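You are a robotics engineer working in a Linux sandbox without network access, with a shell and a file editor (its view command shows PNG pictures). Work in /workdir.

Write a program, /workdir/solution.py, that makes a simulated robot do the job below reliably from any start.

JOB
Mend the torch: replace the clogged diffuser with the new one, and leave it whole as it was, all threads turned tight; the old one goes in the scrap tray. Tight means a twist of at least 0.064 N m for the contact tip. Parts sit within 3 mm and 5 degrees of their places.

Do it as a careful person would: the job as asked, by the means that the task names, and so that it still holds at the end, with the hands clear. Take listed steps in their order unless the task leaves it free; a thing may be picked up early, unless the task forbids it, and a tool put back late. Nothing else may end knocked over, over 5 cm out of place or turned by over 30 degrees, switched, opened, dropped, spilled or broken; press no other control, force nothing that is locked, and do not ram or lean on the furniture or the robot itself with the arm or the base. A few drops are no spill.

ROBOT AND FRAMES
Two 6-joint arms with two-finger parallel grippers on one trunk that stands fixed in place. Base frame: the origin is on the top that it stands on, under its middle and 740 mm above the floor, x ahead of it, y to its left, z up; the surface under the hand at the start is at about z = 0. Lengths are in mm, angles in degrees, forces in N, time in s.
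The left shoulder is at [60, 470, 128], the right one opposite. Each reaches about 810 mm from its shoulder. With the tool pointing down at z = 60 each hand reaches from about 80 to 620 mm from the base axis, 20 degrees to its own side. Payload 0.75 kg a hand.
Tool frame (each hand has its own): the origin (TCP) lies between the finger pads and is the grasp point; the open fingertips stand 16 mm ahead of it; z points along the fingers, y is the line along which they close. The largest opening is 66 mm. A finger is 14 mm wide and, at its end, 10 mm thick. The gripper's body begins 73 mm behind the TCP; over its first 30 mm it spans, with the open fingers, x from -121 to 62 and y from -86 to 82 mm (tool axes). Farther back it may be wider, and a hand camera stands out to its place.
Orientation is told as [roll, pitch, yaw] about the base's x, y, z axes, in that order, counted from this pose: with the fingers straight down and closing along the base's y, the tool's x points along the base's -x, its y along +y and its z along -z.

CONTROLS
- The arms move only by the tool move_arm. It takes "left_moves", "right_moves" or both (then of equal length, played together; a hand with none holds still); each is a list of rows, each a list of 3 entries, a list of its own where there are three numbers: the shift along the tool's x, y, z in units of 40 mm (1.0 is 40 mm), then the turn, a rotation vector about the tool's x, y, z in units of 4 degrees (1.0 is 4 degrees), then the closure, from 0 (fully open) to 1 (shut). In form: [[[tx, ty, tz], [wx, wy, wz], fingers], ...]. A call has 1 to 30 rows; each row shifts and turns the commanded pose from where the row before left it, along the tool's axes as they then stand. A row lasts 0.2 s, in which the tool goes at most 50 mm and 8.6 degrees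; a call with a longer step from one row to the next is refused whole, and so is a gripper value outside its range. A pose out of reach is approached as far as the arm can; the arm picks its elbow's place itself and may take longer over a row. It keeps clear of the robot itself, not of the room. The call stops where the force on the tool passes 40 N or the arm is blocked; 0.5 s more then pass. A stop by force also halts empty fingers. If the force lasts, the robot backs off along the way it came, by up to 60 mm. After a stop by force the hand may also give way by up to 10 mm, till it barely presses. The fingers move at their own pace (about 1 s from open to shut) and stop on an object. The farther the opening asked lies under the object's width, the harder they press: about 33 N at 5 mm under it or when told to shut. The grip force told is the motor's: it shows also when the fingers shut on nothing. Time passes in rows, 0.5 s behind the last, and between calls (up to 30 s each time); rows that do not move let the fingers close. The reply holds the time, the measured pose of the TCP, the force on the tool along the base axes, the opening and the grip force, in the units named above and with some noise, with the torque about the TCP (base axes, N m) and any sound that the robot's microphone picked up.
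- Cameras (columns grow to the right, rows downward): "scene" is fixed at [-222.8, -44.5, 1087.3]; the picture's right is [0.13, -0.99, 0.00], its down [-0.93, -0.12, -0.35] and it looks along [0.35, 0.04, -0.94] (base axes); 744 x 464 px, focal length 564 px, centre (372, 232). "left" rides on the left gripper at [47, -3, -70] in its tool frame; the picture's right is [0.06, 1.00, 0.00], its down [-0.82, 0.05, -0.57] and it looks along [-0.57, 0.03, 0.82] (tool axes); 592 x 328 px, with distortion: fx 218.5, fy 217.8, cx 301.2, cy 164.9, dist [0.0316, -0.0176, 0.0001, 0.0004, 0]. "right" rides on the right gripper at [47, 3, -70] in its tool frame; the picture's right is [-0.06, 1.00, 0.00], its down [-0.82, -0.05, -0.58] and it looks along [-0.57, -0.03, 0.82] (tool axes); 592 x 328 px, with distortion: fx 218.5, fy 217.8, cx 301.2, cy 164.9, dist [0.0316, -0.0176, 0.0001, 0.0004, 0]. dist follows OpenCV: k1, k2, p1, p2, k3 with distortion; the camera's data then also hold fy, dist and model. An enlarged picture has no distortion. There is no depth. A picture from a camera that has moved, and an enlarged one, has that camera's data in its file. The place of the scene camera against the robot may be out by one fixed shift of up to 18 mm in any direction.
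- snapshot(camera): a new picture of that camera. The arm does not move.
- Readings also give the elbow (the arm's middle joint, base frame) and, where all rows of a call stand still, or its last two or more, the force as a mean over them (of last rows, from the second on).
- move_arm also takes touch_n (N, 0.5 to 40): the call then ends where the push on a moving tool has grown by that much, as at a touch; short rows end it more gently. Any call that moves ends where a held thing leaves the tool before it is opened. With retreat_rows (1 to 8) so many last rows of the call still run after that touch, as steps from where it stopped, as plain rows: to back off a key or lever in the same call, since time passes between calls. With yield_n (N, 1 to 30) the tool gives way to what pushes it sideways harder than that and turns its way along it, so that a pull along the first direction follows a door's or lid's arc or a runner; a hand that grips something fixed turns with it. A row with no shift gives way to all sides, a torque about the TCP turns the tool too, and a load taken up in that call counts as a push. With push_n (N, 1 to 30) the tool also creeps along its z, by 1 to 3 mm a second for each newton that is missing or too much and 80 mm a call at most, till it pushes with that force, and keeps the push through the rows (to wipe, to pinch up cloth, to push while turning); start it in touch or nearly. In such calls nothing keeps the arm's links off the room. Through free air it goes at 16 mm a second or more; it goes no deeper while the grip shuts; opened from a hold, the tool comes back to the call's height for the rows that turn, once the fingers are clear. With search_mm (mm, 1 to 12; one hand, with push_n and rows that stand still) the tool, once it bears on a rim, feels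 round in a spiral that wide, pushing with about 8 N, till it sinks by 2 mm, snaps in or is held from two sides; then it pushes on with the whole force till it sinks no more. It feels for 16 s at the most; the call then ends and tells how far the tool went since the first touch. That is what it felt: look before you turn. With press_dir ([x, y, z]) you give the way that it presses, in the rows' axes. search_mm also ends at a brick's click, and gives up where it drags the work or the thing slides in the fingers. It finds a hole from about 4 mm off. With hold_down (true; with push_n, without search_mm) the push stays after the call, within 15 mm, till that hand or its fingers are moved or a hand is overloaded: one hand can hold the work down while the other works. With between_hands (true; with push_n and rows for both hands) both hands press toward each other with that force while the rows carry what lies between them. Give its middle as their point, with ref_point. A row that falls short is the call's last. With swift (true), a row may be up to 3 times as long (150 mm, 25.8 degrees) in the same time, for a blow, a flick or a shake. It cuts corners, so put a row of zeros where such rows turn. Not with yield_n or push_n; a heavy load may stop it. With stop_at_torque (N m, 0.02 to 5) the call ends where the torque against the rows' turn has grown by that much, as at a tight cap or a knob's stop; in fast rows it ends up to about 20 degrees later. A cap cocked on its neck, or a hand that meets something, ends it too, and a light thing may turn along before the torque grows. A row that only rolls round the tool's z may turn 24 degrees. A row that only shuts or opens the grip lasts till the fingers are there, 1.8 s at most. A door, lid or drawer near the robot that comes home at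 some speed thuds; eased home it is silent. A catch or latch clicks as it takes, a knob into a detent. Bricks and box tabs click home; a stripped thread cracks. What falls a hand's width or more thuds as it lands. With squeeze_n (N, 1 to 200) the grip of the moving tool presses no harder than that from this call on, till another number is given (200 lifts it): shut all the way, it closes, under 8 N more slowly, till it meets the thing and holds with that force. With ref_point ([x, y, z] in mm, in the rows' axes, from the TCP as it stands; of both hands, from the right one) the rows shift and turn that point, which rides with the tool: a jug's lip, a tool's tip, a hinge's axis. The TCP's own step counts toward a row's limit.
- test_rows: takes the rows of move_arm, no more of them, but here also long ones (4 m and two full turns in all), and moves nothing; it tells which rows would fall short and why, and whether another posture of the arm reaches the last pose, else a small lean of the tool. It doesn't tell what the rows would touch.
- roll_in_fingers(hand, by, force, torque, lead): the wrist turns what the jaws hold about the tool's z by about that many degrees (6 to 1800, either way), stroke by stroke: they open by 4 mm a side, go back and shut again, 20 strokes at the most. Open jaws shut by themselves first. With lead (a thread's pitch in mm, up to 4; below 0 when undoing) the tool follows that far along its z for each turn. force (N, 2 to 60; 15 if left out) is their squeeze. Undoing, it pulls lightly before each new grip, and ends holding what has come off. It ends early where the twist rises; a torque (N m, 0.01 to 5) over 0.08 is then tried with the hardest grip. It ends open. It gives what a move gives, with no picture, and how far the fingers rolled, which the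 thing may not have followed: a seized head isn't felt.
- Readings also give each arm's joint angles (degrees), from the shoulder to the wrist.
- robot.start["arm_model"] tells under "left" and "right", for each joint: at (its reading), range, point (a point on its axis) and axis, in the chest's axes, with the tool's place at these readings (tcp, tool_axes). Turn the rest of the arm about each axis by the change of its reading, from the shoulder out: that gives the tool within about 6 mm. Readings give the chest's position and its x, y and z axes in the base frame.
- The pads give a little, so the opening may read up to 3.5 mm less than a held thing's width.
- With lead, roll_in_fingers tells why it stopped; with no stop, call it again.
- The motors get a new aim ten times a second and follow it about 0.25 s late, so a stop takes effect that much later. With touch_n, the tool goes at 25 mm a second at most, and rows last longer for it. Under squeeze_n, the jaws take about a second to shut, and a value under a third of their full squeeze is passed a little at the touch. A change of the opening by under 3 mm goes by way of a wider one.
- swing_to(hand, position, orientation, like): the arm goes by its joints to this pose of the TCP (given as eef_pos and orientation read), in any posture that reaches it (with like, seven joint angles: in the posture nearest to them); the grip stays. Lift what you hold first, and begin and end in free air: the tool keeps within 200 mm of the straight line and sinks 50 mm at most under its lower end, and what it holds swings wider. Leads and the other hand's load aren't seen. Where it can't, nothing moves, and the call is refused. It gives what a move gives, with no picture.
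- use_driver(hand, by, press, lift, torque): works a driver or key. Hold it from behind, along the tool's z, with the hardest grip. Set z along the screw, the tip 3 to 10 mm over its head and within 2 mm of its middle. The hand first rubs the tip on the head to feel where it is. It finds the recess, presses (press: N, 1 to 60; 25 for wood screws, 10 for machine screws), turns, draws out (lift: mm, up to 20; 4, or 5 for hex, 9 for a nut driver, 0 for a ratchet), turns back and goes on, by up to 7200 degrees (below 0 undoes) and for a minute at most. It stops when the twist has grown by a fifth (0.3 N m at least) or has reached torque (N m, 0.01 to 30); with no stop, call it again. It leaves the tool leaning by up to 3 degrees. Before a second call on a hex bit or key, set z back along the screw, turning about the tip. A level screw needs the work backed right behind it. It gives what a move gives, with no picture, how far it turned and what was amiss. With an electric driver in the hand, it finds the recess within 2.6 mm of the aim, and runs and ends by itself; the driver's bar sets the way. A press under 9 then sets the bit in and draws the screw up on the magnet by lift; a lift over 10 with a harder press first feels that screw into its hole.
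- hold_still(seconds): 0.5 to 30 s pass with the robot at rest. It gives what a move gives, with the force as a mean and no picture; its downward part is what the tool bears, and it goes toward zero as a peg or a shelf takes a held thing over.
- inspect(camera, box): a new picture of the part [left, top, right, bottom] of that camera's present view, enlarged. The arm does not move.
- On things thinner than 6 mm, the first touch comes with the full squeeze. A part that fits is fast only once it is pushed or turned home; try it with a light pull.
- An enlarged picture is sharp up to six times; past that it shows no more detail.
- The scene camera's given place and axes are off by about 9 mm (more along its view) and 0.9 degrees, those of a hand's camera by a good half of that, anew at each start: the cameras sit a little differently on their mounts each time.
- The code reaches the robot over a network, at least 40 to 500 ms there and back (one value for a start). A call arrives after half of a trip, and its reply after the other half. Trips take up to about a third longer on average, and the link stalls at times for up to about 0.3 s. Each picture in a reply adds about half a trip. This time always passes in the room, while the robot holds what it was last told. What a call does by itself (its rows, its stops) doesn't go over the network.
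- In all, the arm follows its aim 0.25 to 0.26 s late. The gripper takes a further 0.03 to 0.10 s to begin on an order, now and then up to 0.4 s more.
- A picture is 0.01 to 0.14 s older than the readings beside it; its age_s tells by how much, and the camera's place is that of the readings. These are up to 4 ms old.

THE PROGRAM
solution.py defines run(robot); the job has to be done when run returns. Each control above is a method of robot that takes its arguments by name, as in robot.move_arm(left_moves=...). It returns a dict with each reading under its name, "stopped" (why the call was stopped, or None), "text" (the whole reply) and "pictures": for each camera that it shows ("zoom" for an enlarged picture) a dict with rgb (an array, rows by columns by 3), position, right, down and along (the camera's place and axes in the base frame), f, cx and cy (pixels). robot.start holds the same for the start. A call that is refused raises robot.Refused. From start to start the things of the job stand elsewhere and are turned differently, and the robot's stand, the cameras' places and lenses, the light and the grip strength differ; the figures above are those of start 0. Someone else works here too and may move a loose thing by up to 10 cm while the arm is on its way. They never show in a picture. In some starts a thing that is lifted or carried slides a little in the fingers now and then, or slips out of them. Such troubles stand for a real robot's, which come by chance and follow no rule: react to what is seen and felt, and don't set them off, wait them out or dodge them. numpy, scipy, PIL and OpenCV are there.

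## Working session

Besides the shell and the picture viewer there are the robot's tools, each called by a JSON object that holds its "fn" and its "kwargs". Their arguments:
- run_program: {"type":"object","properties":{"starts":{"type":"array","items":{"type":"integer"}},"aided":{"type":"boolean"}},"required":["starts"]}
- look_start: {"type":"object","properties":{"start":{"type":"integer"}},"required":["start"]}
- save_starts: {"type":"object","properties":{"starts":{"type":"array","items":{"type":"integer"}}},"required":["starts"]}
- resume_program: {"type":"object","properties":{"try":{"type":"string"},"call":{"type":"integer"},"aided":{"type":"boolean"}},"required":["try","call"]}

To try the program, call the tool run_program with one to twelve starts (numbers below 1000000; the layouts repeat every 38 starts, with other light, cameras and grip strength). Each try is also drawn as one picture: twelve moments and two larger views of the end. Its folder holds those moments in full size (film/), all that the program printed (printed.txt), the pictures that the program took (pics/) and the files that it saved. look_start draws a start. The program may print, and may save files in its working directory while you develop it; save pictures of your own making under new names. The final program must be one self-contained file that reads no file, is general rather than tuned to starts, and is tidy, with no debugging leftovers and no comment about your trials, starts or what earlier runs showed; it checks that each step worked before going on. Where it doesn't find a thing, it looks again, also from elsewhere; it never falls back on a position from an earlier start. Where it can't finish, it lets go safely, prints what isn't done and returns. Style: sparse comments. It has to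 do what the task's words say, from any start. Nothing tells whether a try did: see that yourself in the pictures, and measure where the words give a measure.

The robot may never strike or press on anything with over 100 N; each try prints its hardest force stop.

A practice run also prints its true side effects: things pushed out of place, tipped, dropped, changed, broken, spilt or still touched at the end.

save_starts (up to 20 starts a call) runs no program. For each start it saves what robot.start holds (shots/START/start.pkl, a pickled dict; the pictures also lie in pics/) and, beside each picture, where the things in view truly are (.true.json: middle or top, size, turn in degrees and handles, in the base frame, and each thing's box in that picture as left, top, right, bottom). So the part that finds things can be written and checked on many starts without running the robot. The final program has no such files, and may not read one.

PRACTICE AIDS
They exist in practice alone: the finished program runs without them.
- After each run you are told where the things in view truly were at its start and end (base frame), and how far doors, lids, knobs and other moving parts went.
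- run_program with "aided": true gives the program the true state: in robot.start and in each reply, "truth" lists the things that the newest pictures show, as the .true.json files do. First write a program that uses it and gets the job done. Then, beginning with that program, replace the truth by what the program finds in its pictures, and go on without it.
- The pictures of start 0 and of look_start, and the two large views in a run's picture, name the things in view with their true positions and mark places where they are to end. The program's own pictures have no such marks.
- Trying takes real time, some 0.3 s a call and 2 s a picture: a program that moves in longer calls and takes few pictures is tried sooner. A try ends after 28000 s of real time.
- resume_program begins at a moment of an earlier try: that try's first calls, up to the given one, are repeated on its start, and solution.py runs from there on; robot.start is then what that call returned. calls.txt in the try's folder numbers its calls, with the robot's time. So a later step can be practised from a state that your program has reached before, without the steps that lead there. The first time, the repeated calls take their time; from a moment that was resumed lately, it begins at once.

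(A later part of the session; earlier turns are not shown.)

```bash
cd /workdir && ls -la . src dev runs | head -120 && wc -l src/*.py dev/*.py
```

```text
.:
total 80
drwxr-xr-x 10 agent agent  4096 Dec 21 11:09 .
drwxr-xr-x 22 root  root   4096 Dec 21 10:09 ..
drwxr-xr-x  2 agent agent  4096 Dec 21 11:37 __pycache__
drwxr-xr-x  2 agent agent  4096 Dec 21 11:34 dev
drwxr-xr-x  2 agent agent  4096 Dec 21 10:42 pics
drwxr-xr-x 39 agent agent  4096 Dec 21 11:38 runs
drwxr-xr-x 40 agent agent  4096 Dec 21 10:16 shots
-rw-r--r--  1 agent agent 30869 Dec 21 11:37 solution.py
drwxr-xr-x  2 agent agent  4096 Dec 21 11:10 src
drwxr-xr-x  3 agent agent  4096 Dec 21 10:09 start0
drwxr-xr-x  2 agent agent  4096 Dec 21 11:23 tmp

dev:
total 143308
drwxr-xr-x  2 agent agent      4096 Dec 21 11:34 .
drwxr-xr-x 10 agent agent      4096 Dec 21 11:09 ..
-rw-r--r--  1 agent agent      1742 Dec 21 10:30 ba.py
-rwxr-xr-x  1 agent agent       314 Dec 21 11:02 build.sh
-rw-r--r--  1 agent agent 138005868 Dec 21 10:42 cal2.pkl
-rw-r--r--  1 agent agent      1470 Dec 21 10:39 cal2.py
-rw-r--r--  1 agent agent      4529 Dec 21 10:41 calib.py
-rw-r--r--  1 agent agent   8553416 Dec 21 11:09 close16.pkl
-rw-r--r--  1 agent agent      2054 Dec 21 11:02 dbg.py
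-rw-r--r--  1 agent agent      2365 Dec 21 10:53 e1.py
-rw-r--r--  1 agent agent      1466 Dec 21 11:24 e2.py
-rw-r--r--  1 agent agent      4428 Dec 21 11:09 e3.py
-rw-r--r--  1 agent agent      6059 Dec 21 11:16 e4.py
-rw-r--r--  1 agent agent       595 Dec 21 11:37 e5.py
-rw-r--r--  1 agent agent      7093 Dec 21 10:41 eng.py
-rw-r--r--  1 agent agent       961 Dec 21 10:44 err1.py
-rw-r--r--  1 agent agent      1708 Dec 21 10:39 fing.pkl
-rw-r--r--  1 agent agent      2378 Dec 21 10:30 fing.py
-rw-r--r--  1 agent agent      2447 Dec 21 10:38 fing2.py
-rw-r--r--  1 agent agent      2332 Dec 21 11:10 geo.py
-rw-r--r--  1 agent agent       612 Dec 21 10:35 k.py
-rw-r--r--  1 agent agent      1157 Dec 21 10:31 kin.py
-rw-r--r--  1 agent agent       465 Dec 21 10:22 last.py
-rw-r--r--  1 agent agent      8684 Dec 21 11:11 layouts.pkl
-rw-r--r--  1 agent agent      2029 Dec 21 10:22 lib0.py
-rw-r--r--  1 agent agent       374 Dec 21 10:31 log.py
-rw-r--r--  1 agent agent       732 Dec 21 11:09 offline.py
-rwxr-xr-x  1 agent agent       213 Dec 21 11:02 out.sh
-rw-r--r--  1 agent agent       293 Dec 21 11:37 runexp.py
-rw-r--r--  1 agent agent       573 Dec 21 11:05 show.py
-rw-r--r--  1 agent agent     29981 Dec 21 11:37 sol.py
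-rw-r--r--  1 agent agent      1940 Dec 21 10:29 st.pkl
-rw-r--r--  1 agent agent      1188 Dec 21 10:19 util.py

runs:
total 156
drwxr-xr-x 39 agent agent 4096 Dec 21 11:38 .
drwxr-xr-x 10 agent agent 4096 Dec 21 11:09 ..
drwxr-xr-x  4 agent agent 4096 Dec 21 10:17 003_start0
drwxr-xr-x  4 agent agent 4096 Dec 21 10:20 004_start0
drwxr-xr-x  4 agent agent 4096 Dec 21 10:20 004_start30
drwxr-xr-x  4 agent agent 4096 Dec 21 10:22 005_start0
drwxr-xr-x  4 agent agent 4096 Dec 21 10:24 006_start0
drwxr-xr-x  4 agent agent 4096 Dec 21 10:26 007_start0
drwxr-xr-x  4 agent agent 4096 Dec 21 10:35 008_start0
drwxr-xr-x  4 agent agent 4096 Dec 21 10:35 008_start2
drwxr-xr-x  4 agent agent 4096 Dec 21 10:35 008_start3
drwxr-xr-x  4 agent agent 4096 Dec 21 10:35 008_start8
drwxr-xr-x  4 agent agent 4096 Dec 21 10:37 009_start2
drwxr-xr-x  4 agent agent 4096 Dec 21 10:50 010_start0
drwxr-xr-x  3 agent agent 4096 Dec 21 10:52 011_start0
drwxr-xr-x  4 agent agent 4096 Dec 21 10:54 012_start0
drwxr-xr-x  4 agent agent 4096 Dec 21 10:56 013_start0
drwxr-xr-x  4 agent agent 4096 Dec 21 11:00 014_start0
drwxr-xr-x  4 agent agent 4096 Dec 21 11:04 015_start0
drwxr-xr-x  4 agent agent 4096 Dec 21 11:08 016_start0
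drwxr-xr-x  4 agent agent 4096 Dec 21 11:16 017_start0
drwxr-xr-x  4 agent agent 4096 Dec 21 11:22 018_start0
drwxr-xr-x  4 agent agent 4096 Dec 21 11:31 019_start0
drwxr-xr-x  4 agent agent 4096 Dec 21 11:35 020_start1
drwxr-xr-x  4 agent agent 4096 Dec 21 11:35 020_start11
drwxr-xr-x  4 agent agent 4096 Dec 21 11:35 020_start14
drwxr-xr-x  4 agent agent 4096 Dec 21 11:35 020_start15
drwxr-xr-x  4 agent agent 4096 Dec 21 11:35 020_start16
drwxr-xr-x  4 agent agent 4096 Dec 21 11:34 020_start18
drwxr-xr-x  4 agent agent 4096 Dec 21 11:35 020_start24
drwxr-xr-x  4 agent agent 4096 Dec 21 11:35 020_start26
drwxr-xr-x  4 agent agent 4096 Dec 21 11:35 020_start28
drwxr-xr-x  4 agent agent 4096 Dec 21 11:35 020_start31
drwxr-xr-x  4 agent agent 4096 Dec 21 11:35 020_start34
drwxr-xr-x  4 agent agent 4096 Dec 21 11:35 020_start5
drwxr-xr-x  4 agent agent 4096 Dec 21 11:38 021_start1
drwxr-xr-x  4 agent agent 4096 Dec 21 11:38 021_start24
drwxr-xr-x  4 agent agent 4096 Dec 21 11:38 021_start26
drwxr-xr-x  4 agent agent 4096 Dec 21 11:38 021_start5

src:
total 40
drwxr-xr-x  2 agent agent  4096 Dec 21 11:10 .
drwxr-xr-x 10 agent agent  4096 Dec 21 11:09 ..
-rw-r--r--  1 agent agent  3045 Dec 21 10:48 a_geometry.py
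-rw-r--r--  1 agent agent 10050 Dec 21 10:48 b_vision.py
-rw-r--r--  1 agent agent  4011 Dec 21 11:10 c_models.py
-rw-r--r--  1 agent agent 10821 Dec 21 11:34 d_hand.py
   113 src/a_geometry.py
   201 src/b_vision.py
    89 src/c_models.py
   221 src/d_hand.py
    27 dev/ba.py
    21 dev/cal2.py
    64 dev/calib.py
    32 dev/dbg.py
    30 dev/e1.py
    20 dev/e2.py
    57 dev/e3.py
    83 dev/e4.py
     8 dev/e5.py
   165 dev/eng.py
    14 dev/err1.py
    49 dev/fing.py
    37 dev/fing2.py
    34 dev/geo.py
    14 dev/k.py
    22 dev/kin.py
     8 dev/last.py
    37 dev/lib0.py
     8 dev/log.py
    16 dev/offline.py
     6 dev/runexp.py
    10 dev/show.py
   656 dev/sol.py
    24 dev/util.py
  2066 total
```

```bash
cd /workdir && cat src/a_geometry.py src/b_vision.py
```

```text
"""Replace the clogged gas diffuser of a welding torch with two arms."""
import math

import cv2
import numpy as np
from scipy.ndimage import gaussian_filter1d
from scipy.spatial.transform import Rotation

X, Y, Z = np.eye(3)
DEG = math.pi / 180
DOWN = np.diag([-1.0, 1.0, -1.0])
inv = np.linalg.inv
norm = np.linalg.norm


class Failed(Exception):
    pass


# ---------------------------------------------------------------- geometry

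def unit(v):
    return v / np.maximum(norm(v, axis=-1, keepdims=True), 1e-12)


def turn(rotvec):
    return Rotation.from_rotvec(rotvec).as_matrix()


def rotvec(R):
    return Rotation.from_matrix(R).as_rotvec()


def frame(R=np.eye(3), p=(0, 0, 0)):
    T = np.eye(4)
    T[:3, :3], T[:3, 3] = R, p
    return T


def twist(d):
    return frame(turn(d[3:]), d[:3])


def untwist(T):
    return np.r_[T[:3, 3], rotvec(T[:3, :3])]


def apply(T, P):
    return np.asarray(P, float) @ T[:3, :3].T + T[:3, 3]


def shifted(T, d):
    return frame(T[:3, :3], T[:3, 3] + d)


def between(A, B, t):
    return frame(A[:3, :3] @ turn(t * rotvec(A[:3, :3].T @ B[:3, :3])), A[:3, 3] + t * (B[:3, 3] - A[:3, 3]))


def onto(a, b):
    """The least rotation that takes direction a to direction b."""
    c = np.cross(a, b)
    return turn(unit(c) * math.atan2(norm(c), np.dot(a, b)))


def pointing_down(p, yaw, lean=0.0):
    return frame(turn(yaw * Z) @ turn(-lean * Y) @ DOWN, p)


def heading(T):
    return math.atan2(-T[0, 1], T[1, 1])


def wrap(a):
    return (a + math.pi) % (2 * math.pi) - math.pi


def spread(mm, degrees):
    return np.r_[np.broadcast_to(mm, 3), np.broadcast_to(degrees, 3) * DEG]


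# ---------------------------------------------------------------- arm kinematics

SIDES = {"left": -1, "right": 1}
UPPER_ARM, CRANK, FOREARM, WRIST = math.hypot(59.55, 300), math.atan2(59.55, 300), 300.0, 199.7
LOWEST = np.array([-170, -98, 16, -80, 12, -170]) * DEG
HIGHEST = np.array([170, 66, 172, 80, 124, 170]) * DEG


def shoulder(side):
    return np.array([60.0, -470.0 * side, 128.0])


def forward(side, q):
    base = turn(side * q[0] * Z)
    fore = base @ turn((q[1] + q[2]) * Y)
    R = fore @ turn(side * q[3] * Z) @ turn(q[4] * Y) @ turn(side * q[5] * Z)
    elbow = shoulder(side) + UPPER_ARM * base @ turn((q[1] + CRANK) * Y) @ Z
    return frame(R, elbow + FOREARM * fore[:, 2] + WRIST * R[:, 2])


def inverse(side, T):
    w = T[:3, 3] - WRIST * T[:3, 2] - shoulder(side)
    span = np.clip(norm(w), 50, UPPER_ARM + FOREARM - 1e-3)
    slope = math.atan2(math.hypot(w[0], w[1]), w[2])
    upper = slope - math.acos((UPPER_ARM ** 2 + span ** 2 - FOREARM ** 2) / (2 * UPPER_ARM * span))
    fore = slope + math.acos((FOREARM ** 2 + span ** 2 - UPPER_ARM ** 2) / (2 * FOREARM * span))
    waist = math.atan2(w[1], w[0])
    M = (turn(waist * Z) @ turn(fore * Y)).T @ T[:3, :3]
    return np.array([side * waist, upper - CRANK, fore - upper + CRANK, side * math.atan2(M[1, 2], M[0, 2]),
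                     math.acos(np.clip(M[2, 2], -1, 1)), side * math.atan2(M[2, 1], -M[2, 0])])


# ---------------------------------------------------------------- fitting shapes to pictures

class View:
    """A picture without distortion; T is the camera's pose as the robot tells it."""

    def __init__(self, pic):
        rgb, self.f = np.ascontiguousarray(pic["rgb"]), float(pic["f"])
        self.c = np.array([pic["cx"], pic["cy"]], float) - 0.5
        self.size = np.array(rgb.shape[1::-1])
        if pic.get("dist") is not None:
            K = np.array([[self.f, 0, self.c[0]], [0, pic.get("fy", self.f), self.c[1]], [0, 0, 1]])
            square = K.copy()
            square[1, 1] = self.f
            maps = cv2.initUndistortRectifyMap(K, np.asarray(pic["dist"], float), None, square, rgb.shape[1::-1], cv2.CV_32FC1)
            rgb = cv2.remap(rgb, *maps, cv2.INTER_CUBIC, borderMode=cv2.BORDER_REPLICATE)
        self.img = rgb.astype(np.float32)
        axes = np.column_stack([pic["right"], pic["down"], pic["along"]])
        self.T = frame(Rotation.from_matrix(axes).as_matrix(), pic["position"])
        self.covered = np.zeros(rgb.shape[:2], np.uint8)
        self.maps = {}

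    def pixels(self, Pc):
        return self.c + self.f * Pc[..., :2] / np.maximum(Pc[..., 2:], 1.0)

    def ray(self, uv):
        return unit(np.r_[(np.asarray(uv) - self.c) / self.f, 1])

    def shows(self, uv, margin=2):
        inside = ((uv > margin) & (uv < self.size - 1 - margin)).all(-1)
        i = np.clip(np.rint(uv), 0, self.size - 1).astype(int)
        return inside & (self.covered[i[..., 1], i[..., 0]] == 0)

    def sample(self, uv):
        uv = uv.astype(np.float32)
        return cv2.remap(self.img, uv[..., 0], uv[..., 1], cv2.INTER_LINEAR, borderMode=cv2.BORDER_REPLICATE)

    def cover(self, Pc, margin=3):
        hull = cv2.convexHull(np.clip(self.pixels(Pc), -20000, 20000).astype(np.int32))
        cv2.fillConvexPoly(self.covered, hull, 1)
        cv2.polylines(self.covered, [hull], True, 1, 2 * margin)

    def edge_maps(self, step):
        """For 12 directions, how clearly an edge of that direction shows at each pixel, shrunk by step."""
        if step not in self.maps:
            small = cv2.resize(np.sqrt(self.img + 4), None, fx=1 / step, fy=1 / step, interpolation=cv2.INTER_AREA)
            small = cv2.GaussianBlur(small, (0, 0), 0.7)
            gx, gy = cv2.Sobel(small, -1, 1, 0) / 8, cv2.Sobel(small, -1, 0, 1) / 8
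            xx, xy, yy = (gx * gx).sum(2), (gx * gy).sum(2), (gy * gy).sum(2)
            covered = cv2.resize(self.covered, small.shape[1::-1], interpolation=cv2.INTER_NEAREST) > 0
            self.maps[step] = []
            for a in np.arange(12) * math.pi / 12:
                c, s = math.cos(a), math.sin(a)
                across = np.sqrt(np.maximum(c * c * xx + 2 * c * s * xy + s * s * yy, 0))
                along = np.sqrt(np.maximum(xx + yy - across ** 2, 0))
                m = cv2.GaussianBlur(np.maximum(across - 1.5 * along, 0) / (across + 0.35), (0, 0), 0.8)
                m[covered] = 0.15
                self.maps[step].append(m)
        return self.maps[step]


def ring(centre, axis, r, n):
    u = unit(np.cross(axis, Y if abs(axis[1]) < 0.9 else X))
    t = (np.arange(n)[:, None] + 0.5) * 2 * math.pi / n
    out = np.cos(t) * u + np.sin(t) * np.cross(axis, u)
    return np.asarray(centre) + r * out, np.cross(axis, out)


class Shape:
    """Edges to look for, and the round solids that may hide them."""

    def __init__(self):
        self.edges, self.solids = [], []

    def line(self, a, b, n):
        a, b = np.array(a, float), np.array(b, float)
        t = (np.arange(n)[:, None] + 1) / (n + 1)
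        self.edges.append((a + t * (b - a), np.tile(unit(b - a), (n, 1))))

    def rectangle(self, x0, x1, y0, y1, z, counts):
        corners = [(x0, y0, z), (x1, y0, z), (x1, y1, z), (x0, y1, z)]
        for a, b, n in zip(corners, corners[1:] + corners[:1], counts * 2):
            self.line(a, b, n)

    def circle(self, centre, r, n, axis=Z):
        self.edges.append(ring(centre, axis, r, n))

    def cone(self, s0, s1, r0, r1, n=0, origin=(0, 0, 0), axis=Z):
        self.solids.append((np.array(origin, float) + s0 * axis, axis, s1 - s0, r0, r1, n))

    def outline(self, eye):
        edges = list(self.edges)
        for o, a, length, r0, r1, n in self.solids:
            if n:
                h = (eye - o) @ a
                out = eye - o - h * a
                c = np.clip((r0 + (r1 - r0) * h / length) / max(norm(out), 1e-6), -1, 1)
                t = (np.arange(n)[:, None] + 1) / (n + 1)
                for sign in (1, -1):
                    w = c * unit(out) + sign * math.sqrt(1 - c * c) * np.cross(a, unit(out))
                    along = length * a + (r1 - r0) * w
                    edges.append((o + r0 * w + t * along, np.tile(sign * unit(along), (n, 1))))
        return np.vstack([e[0] for e in edges]), np.vstack([e[1] for e in edges])

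    def hides(self, P, eye):
        D = eye - P
        hidden = np.zeros(len(P), bool)
        for o, a, length, r0, r1, _ in self.solids:
            h, dh = (P - o) @ a, D @ a
            dh = np.where(np.abs(dh) < 1e-6, 1e-6, dh)
            ta, tb = (0.2 - h) / dh, (length - 0.2 - h) / dh
            lo, hi = np.maximum(np.minimum(ta, tb), 0), np.minimum(np.maximum(ta, tb), 1)
            p, d = P - o - h[:, None] * a, D - dh[:, None] * a
            k = (r1 - r0) / length
            r, dr = r0 - 0.2 + k * h, k * dh
            A, B, C = (d * d).sum(1) - dr * dr, (p * d).sum(1) - r * dr, (p * p).sum(1) - r * r
            for t in (lo, hi, np.clip(-B / np.where(np.abs(A) < 1e-9, 1e-9, A), lo, hi)):
                hidden |= (hi > lo) & (A * t * t + 2 * B * t + C < 0)
        return hidden

    def hull(self):
        return np.vstack([ring(o + s * a, a, r, 16)[0] for o, a, length, r0, r1, _ in self.solids
                          for s, r in ((0, r0), (length, r1))])

    def project(self, view, T):
        """The edge points that face the camera: index, place in the camera's frame, pixel and normal."""
        eye = inv(T)[:3, 3]
        P, D = self.outline(eye)
        Pc = apply(T, P)
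        index = np.flatnonzero(~self.hides(P, eye) & (Pc[:, 2] > 10))
        Pc = Pc[index]
        uv = view.pixels(Pc)
        tangent = unit(view.pixels(Pc + 0.1 * D[index] @ T[:3, :3].T) - uv)
        return index, Pc, uv, tangent[:, ::-1] * [1, -1]


def edges_across(view, uv, normal, reach):
    """Offsets and strengths of the colour edges that cross each normal."""
    d = np.arange(-reach - 2, reach + 3, dtype=float)
    tangent = normal[:, ::-1] * [1, -1]
    base = uv[:, None] + d[None, :, None] * normal[:, None]
    strips = [np.sqrt(view.sample(base + k * tangent[:, None]) + 4) for k in (-2, -1, 0, 1, 2)]
    g = norm(gaussian_filter1d(sum(strips) / 5, 0.7, axis=1, order=1), axis=2)
    sideways = norm(strips[4] + strips[3] - strips[1] - strips[0], axis=2)[:, 2:-2] / 6
    before, here, after = g[:, 1:-3], g[:, 2:-2], g[:, 3:-1]
    fine = 0.5 * (before - after) / np.minimum(before - 2 * here + after, -1e-6)
    real = (here > before) & (here >= after) & (here > 0.12) & (sideways < 0.6 * here)
    return d[2:-2] + np.clip(fine, -0.5, 0.5), np.where(real, here / (here + 0.6), 0)


class Fit:
    """A shape's pose T in a camera's frame, drawn to the picture's edges and held near a guess."""

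    def __init__(self, view, shape, T, doubt, widths=(6, 4, 2.5, 1.5, 1, 0.8), guess=None):
        guess = T if guess is None else guess
        prior = np.diag(1 / doubt ** 2) if doubt.ndim == 1 else inv(doubt)
        self.T, self.match, self.count = T, 0.0, 0
        for w in widths:
            index, Pc, uv, n = shape.project(view, self.T)
            seen = view.shows(uv)
            if seen.sum() < 12:
                self.match = 0.0
                return
            index, Pc, uv, n = index[seen], Pc[seen], uv[seen], n[seen]
            offset, strength = edges_across(view, uv, n, int(3 * w + 2))
            slope = np.c_[n, -(n * Pc[:, :2]).sum(1) / Pc[:, 2]] * (view.f / Pc[:, 2:]) @ self.T[:3, :3]
            J = np.c_[slope, np.cross(apply(inv(self.T), Pc), slope)]
            strayed, step, rows = untwist(inv(guess) @ self.T), np.zeros(6), np.arange(len(uv))
            for _ in range(5):
                score = strength * np.exp(-0.5 * ((offset - (J @ step)[:, None]) / w) ** 2)
                best = score.argmax(1)
                target, top = offset[rows, best], score[rows, best]
                weight = top * top / (score.sum(1) + 0.1) / (w * w)
                self.information = J.T @ (J * weight[:, None])
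                step = np.linalg.solve(self.information + prior, J.T @ (weight * target) - prior @ strayed)
            self.T = self.T @ twist(step)
            self.match, self.count = float((top > 0.1).mean()), len(uv)
        self.index, self.found, self.normal, self.weight = index, uv + target[:, None] * n, n, weight


def slide(view, shape, poses, reach, step, keep=3):
    """Try each pose at every shift in the picture; gives the best few as (score, pose)."""
    maps, r = view.edge_maps(step), int(math.ceil(reach / step))
    padded = [np.pad(m, 2 * r + 1, constant_values=0.15) for m in maps]
    results = []
    for T in poses:
        _, _, uv, n = shape.project(view, T)
        at = np.rint((uv + 0.5) / step - 0.5).astype(int) + r + 1
        near = ((at >= 0) & (at + 2 * r < padded[0].shape[::-1])).all(1)
        if near.sum() < 12:
            continue
        bins = np.rint(np.arctan2(n[:, 1], n[:, 0]) * 12 / math.pi).astype(int) % 12
        votes = np.zeros((2 * r + 1, 2 * r + 1), np.float32)
        for (x, y), k in zip(at[near], bins[near]):
            votes += padded[k][y:y + 2 * r + 1, x:x + 2 * r + 1]
        y, x = np.unravel_index(votes.argmax(), votes.shape)
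        middle = uv[near].mean(0)
        swing = onto(view.ray(middle), view.ray(middle + step * np.array([x - r, y - r])))
        results.append(((votes[y, x] + 0.15 * (~near).sum()) / len(uv), frame(swing) @ T))
    return sorted(results, key=lambda e: -e[0])[:keep]
```

```bash
cd /workdir && cat src/c_models.py src/d_hand.py
```

```text
# ---------------------------------------------------------------- the things, in mm

SEAT = {"nozzle": 125.0, "diffuser": 145.0, "tip": 159.0}
LENGTH = {"nozzle": 76.0, "diffuser": 22.0, "tip": 40.0}
WIDTH = {"nozzle": 26.0, "diffuser": 18.0, "tip": 12.0}
G = dict(x0=-29, x1=148.3, w=43.8, pz=8, bx0=-14.9, bx1=134.7, by=31.9, br=7.7, bz=9, lx0=9.85, lx1=80, ly0=24.7, ly1=41.1, hz=98.3, ang=24.1,
         h0=58, h1=147, hr=18.6, c0=84, c1=112, cr=24.7, nr=8.9, col0=117.3, colr=12.85, bdr=9.65, bd1=143.5, bdt=8.4, postr=4.63, post1=166.7, hole=3.3,
         dr=8.9, dri=6.0, hex0=8, hex1=22.2, hexr=7.0, tr0=6.0, tk=30, tr1=3.7, studr=2.8, nzr=13, nzk=60, nzt=10.2, nzi=8.5)


def add_part(shape, name, foot=0.0, g=G, held=False):
    o = np.array([0, 0, foot])
    top = o + LENGTH[name] * Z
    if name == "nozzle":
        shape.cone(0, g['nzk'], g['nzr'], g['nzr'], 16, o)
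        shape.cone(g['nzk'], 76, g['nzr'], g['nzt'], 5, o)
        shape.circle(o, g['nzr'], 40)
        shape.circle(top, g['nzt'], 30)
        shape.circle(top, g['nzi'], 30)
    elif name == "diffuser":
        shape.cone(0, 22, g['dr'], g['dr'], 10, o)
        shape.circle(o, g['dr'], 30)
        shape.circle(top, g['dr'], 30)
        shape.circle(top, g['dri'], 20)
    else:
        shape.cone(0, g['hex0'], g['studr'], g['studr'], 4, o)
        shape.cone(g['hex0'], g['hex1'], 6.0, 6.0, 0, o)
        shape.cone(g['hex1'], g['tk'], g['tr0'], g['tr0'], 5, o)
        shape.cone(g['tk'], 40, g['tr0'], g['tr1'], 6, o)
        shape.circle(top, g['tr1'], 24)
        if held:
            corners = o + g['hexr'] * np.array([[math.cos(a), math.sin(a), 0] for a in np.arange(7) * 60 * DEG])
            for a, b in zip(corners, corners[1:]):
                for z in (g['hex0'], g['hex1']):
                    shape.line(a + z * Z, b + z * Z, 6)
                shape.line(a + g['hex0'] * Z, a + g['hex1'] * Z, 6)
    return shape


def torch_shape(parts, g=G):
    """The torch on its plate: the origin is under the post and x runs toward the handle."""
    s = Shape()
    s.rectangle(g['x0'], g['x1'], -g['w'], g['w'], g['pz'], (30, 15))
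    s.rectangle(g['lx0'], g['lx1'], g['ly0'], g['ly1'], g['pz'] + .3, (16, 5))
    for x in (g['bx0'], g['bx1']):
        for y in (-g['by'], g['by']):
            s.circle((x, y, g['bz']), g['br'], 14)
            s.cone(9, 14, 5.5, 5.5, 0, (x, y, 0))
    knee, axis = np.array([0, 0, g['hz']]), turn(g['ang'] * DEG * Y) @ X
    for s0, s1, r, n in ((8, 42, g['nr'], 6), (42, g['h0'], 15, 0), (g['h0'], g['c0'], g['hr'], 8), (g['c0'], g['c1'], g['cr'], 8), (g['c1'], g['h1'], g['hr'], 8)):
        s.cone(s0, s1, r, r, n, knee, axis)
    for along in (g['c0'], g['c1']):
        s.circle(knee + along * axis, g['cr'], 30, axis)
    s.cone(8, 50, 20, 20, 0, (90, 0, 0))
    s.cone(92, g['col0'], 9, 9)
    s.cone(g['col0'], 125, g['colr'], g['colr'], 3)
    s.circle((0, 0, g['col0']), g['colr'], 30)
    if "nozzle" in parts:
        return add_part(s, "nozzle", SEAT["nozzle"], g)
    s.cone(125, g['bd1'], g['bdr'], g['bdr'], 8)
    s.circle((0, 0, 125), g['bdr'], 24)
    if "diffuser" in parts:
        add_part(s, "diffuser", SEAT["diffuser"], g)
    else:
        s.circle((0, 0, 145), g['bdt'], 24)
        s.cone(145, g['post1'], g['postr'], g['postr'], 8)
    if "tip" in parts:
        return add_part(s, "tip", SEAT["tip"], g)
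    s.circle((0, 0, g['post1']), g['postr'], 24)
    s.circle((0, 0, g['post1']), g['hole'], 20)
    return s


def finger_lines(opening, sign):
    """A finger's outline as the hand's camera sees it: near edge, end and far edge, in the tool's frame."""
    corners = np.array([[13.6, 14.7, -14.9], [7.5, 1.6, 15.1], [7.5, 0, 15.1], [-2.3, 0, 15.1], [-16.9, 4.05, -24.9]])
    return (corners + [0, opening / 2, 0]) * [1, sign, 1]


def fingers_shape(opening):
    s = Shape()
    for sign in (1, -1):
        a, b, c, d, e = finger_lines(opening, sign)
        s.line(b, a, 14)
        s.line(c, d, 6)
        s.line(d, e, 14)
    return s


# ---------------------------------------------------------------- a hand

FULL_OPENING = 66.0
# Doubt about the six joints' zeros, and about the torch's place: x, y, z and turn.
FIRST_DOUBT = np.r_[np.array([0.6, 0.6, 0.6, 2.5, 2.5, 2.5]) * DEG, 15, 15, 1, 2.5 * DEG]


class Hand:
    """One arm. Its poses are true ones, in the frame in which the torch was found."""

    def __init__(self, robot, name):
        self.robot, self.name, self.side = robot, name, SIDES[name]
        self.reply, self.closure, self.heard = robot.start, 0.0, []
        self.command = self.reading()
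        self.lens = View(robot.start["pictures"][name])
        self.told_mount = inv(self.reading()) @ self.lens.T
        self.mount = self.told_mount
        self.errors, self.doubt, self.last_posture = np.zeros(10), np.diag(FIRST_DOUBT ** 2), None
        self.held, self.grip = None, None

    # readings

    def reading(self):
        R = Rotation.from_euler("xyz", self.reply[self.name + "_orientation"], degrees=True).as_matrix()
        return frame(R @ DOWN, self.reply[self.name + "_eef_pos"])

    def opening(self):
        return self.reply[self.name + "_grip_width"]

    def corrected(self, reading, errors=None):
        e = self.errors if errors is None else errors
        q = inverse(self.side, reading)
        return frame(turn(e[9] * Z), e[6:9]) @ forward(self.side, q + e[:6]) @ inv(forward(self.side, q)) @ reading

    def pose(self):
        return self.corrected(self.reading())

    def as_read(self, T):
        bare = inv(frame(turn(self.errors[9] * Z), self.errors[6:9])) @ T
        q = inverse(self.side, bare)
        return forward(self.side, q - self.errors[:6]) @ inv(forward(self.side, q)) @ bare

    def reaches(self, T):
        q = inverse(self.side, self.as_read(T))
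        return bool(((q > LOWEST) & (q < HIGHEST)).all())

    def bearing(self, p):
        d = np.asarray(p)[:2] - shoulder(self.side)[:2]
        return math.atan2(d[1], d[0])

    def support(self):
        """Upward force on the tool, taken from the shoulder's torque, which carries the least friction."""
        arm = (self.reading()[:3, 3] - shoulder(self.side)) / 1000
        torque = np.cross(arm, self.reply[self.name + "_contact_force"]) + self.reply[self.name + "_ft_torque"]
        return float(torque @ unit(np.cross(arm, Z))) / math.hypot(arm[0], arm[1])

    # motion

    def call(self, control, **arguments):
        self.reply = getattr(self.robot, control)(**arguments)
        self.heard += [line for line in self.reply["text"].splitlines() if line.startswith("heard")]
        return self.reply

    def play(self, poses, rest=0, **options):
        rows, last = [], self.command
        for T in poses + [poses[-1] if poses else last] * rest:
            d = np.round(untwist(inv(last) @ T) / spread(40, 4), 5)
            rows.append([d[:3].tolist(), d[3:].tolist(), self.closure])
            last = T
        for i in range(0, len(rows), 30):
            if self.call("move_arm", **{self.name + "_moves": rows[i:i + 30]}, **options)["stopped"]:
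                self.command = self.reading()
                return False
        self.command = last
        return True

    def nudge(self, shift, swing=np.eye(3), speed=20.0, rest=0, **options):
        end = frame(swing @ self.command[:3, :3], self.command[:3, 3] + shift)
        n = max(1, math.ceil(max(norm(shift) / speed, norm(rotvec(swing)) / (5 * DEG))))
        n = n if n < 3 else math.ceil(1.5 * n)
        eased = [t * t * (3 - 2 * t) for t in np.arange(1, n + 1) / n]
        return self.play([between(self.command, end, t) for t in eased], rest, **options)

    def roll(self, angle, step=20 * DEG, rest=0, **options):
        """Turn about the tool's own axis, anticlockwise as seen from above."""
        n = max(1, math.ceil(abs(angle) / step))
        return self.play([self.command @ frame(turn(-angle * i / n * Z)) for i in range(1, n + 1)], rest, **options)

    def miss(self, T):
        goal, now = self.as_read(T), self.reading()
        return goal[:3, 3] - now[:3, 3], rotvec(goal[:3, :3] @ now[:3, :3].T)

    def move(self, T, speed=30.0):
        shift, swing = self.miss(T)
        if not self.nudge(shift, turn(swing), speed):
            raise Failed(f"the {self.name} arm was stopped: {self.reply['stopped']}")

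    def settle(self, T, level=0.7, height=2.5, tilt=0.8, tries=10):
        """Close in on a pose against the joints' friction."""
        for i in range(tries):
            shift, swing = self.miss(T)
            if norm(shift[:2]) < level and abs(shift[2]) < height and norm(swing) < tilt * DEG:
                return True
            gain = 1.0 if norm(shift) > 10 else 0.7
            self.nudge(gain * shift * [1, 1, 1 if abs(shift[2]) > 5 else 0.5], turn(gain * swing))
        return False

    def open_to(self, width):
        self.closure = float(np.clip(1 - width / FULL_OPENING, 0, 1))
        self.play([], 1)

    def shut(self, newtons=200):
        self.closure = 1.0
        self.play([], 2, squeeze_n=newtons)
        return self.opening()

    # sight

    def picture(self, points=None, margin=12):
        """A picture, enlarged round the given points of the tool's frame, and the reading at which it was taken."""
        if points is None:
            view = View(self.robot.snapshot(camera=self.name)["pictures"][self.name])
        else:
            uv = self.lens.pixels(apply(inv(self.mount), points))
            low, high = np.maximum(uv.min(0) - margin, 0), np.minimum(uv.max(0) + margin, self.lens.size)
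            half = np.maximum((high - low) / 2, self.lens.size / 10)
            middle = np.clip((low + high) / 2, half, self.lens.size - half)
            box = [int(v) for v in np.r_[middle - half, middle + half]]
            view = View(self.robot.inspect(camera=self.name, box=box)["pictures"]["zoom"])
        return view, self.reading()

    def cover_fingers(self, view):
        for sign in (1, -1):
            a, b, _, d, e = finger_lines(self.opening(), sign)
            view.cover(apply(inv(self.mount), [b, d, b + 2 * (a - b), d + 1.8 * (e - d), a + [0, sign * 40, -25]]))

    def calibrate(self):
        """Find where the camera truly sits, from the outline of the fingers."""
        view, _ = self.picture()
        shape, guess = fingers_shape(self.opening()), inv(self.told_mount)
        depths = [frame(p=dz * Z) @ guess @ frame(p=dx * X) for dz in range(-15, 16, 3) for dx in (-8, 0, 8)]
        fits = [Fit(view, shape, guess @ frame(p=T[:3, 3] @ guess[:3, :3] - guess[:3, 3] @ guess[:3, :3]), spread(6, 0.3), guess=guess)
                for _, T in slide(view, shape, depths, 45, 2, 4)]
        best = max(fits, key=lambda fit: fit.match)
        if best.match > 0.88:
            self.mount = inv(best.T)
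        return best.match > 0.88

    def sight(self, shape, place, search=False, enlarge=True):
        """Look at a fixed thing of known place, and learn from it where the hand truly is."""
        corners = apply(inv(self.pose()) @ place, shape.outline(apply(inv(place) @ self.pose(), self.mount[:3, 3]))[0])
        view, reading = self.picture(corners if enlarge else None, 45 if search else 12)
        self.cover_fingers(view)
        if self.held:
            view.cover(apply(inv(self.mount) @ self.grip, add_part(Shape(), self.held).hull()), 6)

        def seen(errors):
            return inv(self.corrected(reading, errors) @ self.mount) @ place

        q = inverse(self.side, reading)
        moved = 0 if self.last_posture is None else norm((q - self.last_posture)[:5]) / DEG
        doubt = self.doubt + np.diag((FIRST_DOUBT * min(0.02 + 0.004 * moved, 0.3)) ** 2)
        guess = seen(self.errors)
        H = np.column_stack([untwist(inv(guess) @ seen(self.errors + d)) * 1e3 for d in np.diag(FIRST_DOUBT) / 1e3]) / FIRST_DOUBT
        expected = H @ doubt @ H.T + np.diag(spread(0.3, 0.1) ** 2)
        zoom = view.f / self.lens.f
        starts = [guess]
        if search:
            poses = [guess @ frame(turn(a * DEG * Z), dz * Z) for a in (-4, 0, 4) for dz in (-10, 0, 10)]
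            starts = [T for _, T in slide(view, shape, poses, 50 * zoom, max(1, round(zoom)), 3)]
        fits = [Fit(view, shape, T, 4 * expected, (4 * zoom, 3 * zoom, 2 * zoom, 3, 2, 1.4, 1), guess) for T in starts]
        fit = max(fits, key=lambda f: f.match, default=None)
        self.debug = (view, shape, fit)
        if fit is None or fit.match < 0.7:
            return False
        noise = 2 * inv(fit.information + inv(100 * expected)) + np.diag(spread(0.15, 0.05) ** 2)
        gain = doubt @ H.T @ inv(H @ doubt @ H.T + noise)
        self.errors = self.errors + gain @ untwist(inv(guess) @ fit.T)
        self.doubt, self.last_posture = doubt - gain @ H @ doubt, q
        return True



    def spot(self, shape, place, slack=6.0):
        """Where a loose thing on the table truly is, sought close round its supposed place, and how well it matches."""
        corners = apply(place, shape.hull())
        corners = np.vstack([corners + slack * d for d in (X, -X, Y, -Y)])
        view, reading = self.picture(apply(inv(self.pose()), corners))
        self.cover_fingers(view)
        camera = self.corrected(reading) @ self.mount
        guess = inv(camera) @ place
        scale = view.f / guess[2, 3]
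        _, T = slide(view, shape, [guess], slack * scale + 8, max(1, round(scale / 1.5)), 1)[0]
        ray = camera[:3, :3] @ T[:3, 3]
        guess = inv(camera) @ frame(place[:3, :3], camera[:3, 3] + ray * (place[2, 3] - camera[2, 3]) / ray[2])
        fit = Fit(view, shape, guess, spread([5, 5, 2], 0.5), (2 * scale, scale, 3, 2, 1.4, 1))
        self.debug = (view, shape, fit)
        return camera @ fit.T, fit.match

    def take(self, name, place):
        """Note that the fingers hold the part whose foot is at place."""
        grip = inv(self.pose()) @ place
        up = unit(grip[:3, 2] * [1, 0, 1])
        self.held, self.grip = name, frame(np.column_stack([np.cross(Y, up), Y, up]), grip[:3, 3] * [1, 0, 1])

    def check_grip(self):
        """See how the held part lies in the fingers."""
        shape = add_part(Shape(), self.held, held=True)
        view, _ = self.picture(apply(self.grip, shape.hull()), 20)
        self.cover_fingers(view)
        guess = inv(self.mount) @ self.grip
        zoom = view.f / self.lens.f
        fit = Fit(view, shape, guess, spread([2, 0.7, 3], [0.7, 2, 1]), (4 * zoom, 3 * zoom, 2 * zoom, zoom, 3, 2, 1.4))
        self.debug = (view, shape, fit)
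        self.grip = self.mount @ fit.T
        return fit.match

    def holding_at(self, foot, yaw):
        """The pose in which the held part stands upright with its foot there."""
        T = frame(p=foot) @ inv(self.grip)
        return frame(turn((yaw - heading(T)) * Z), foot) @ inv(self.grip)
```

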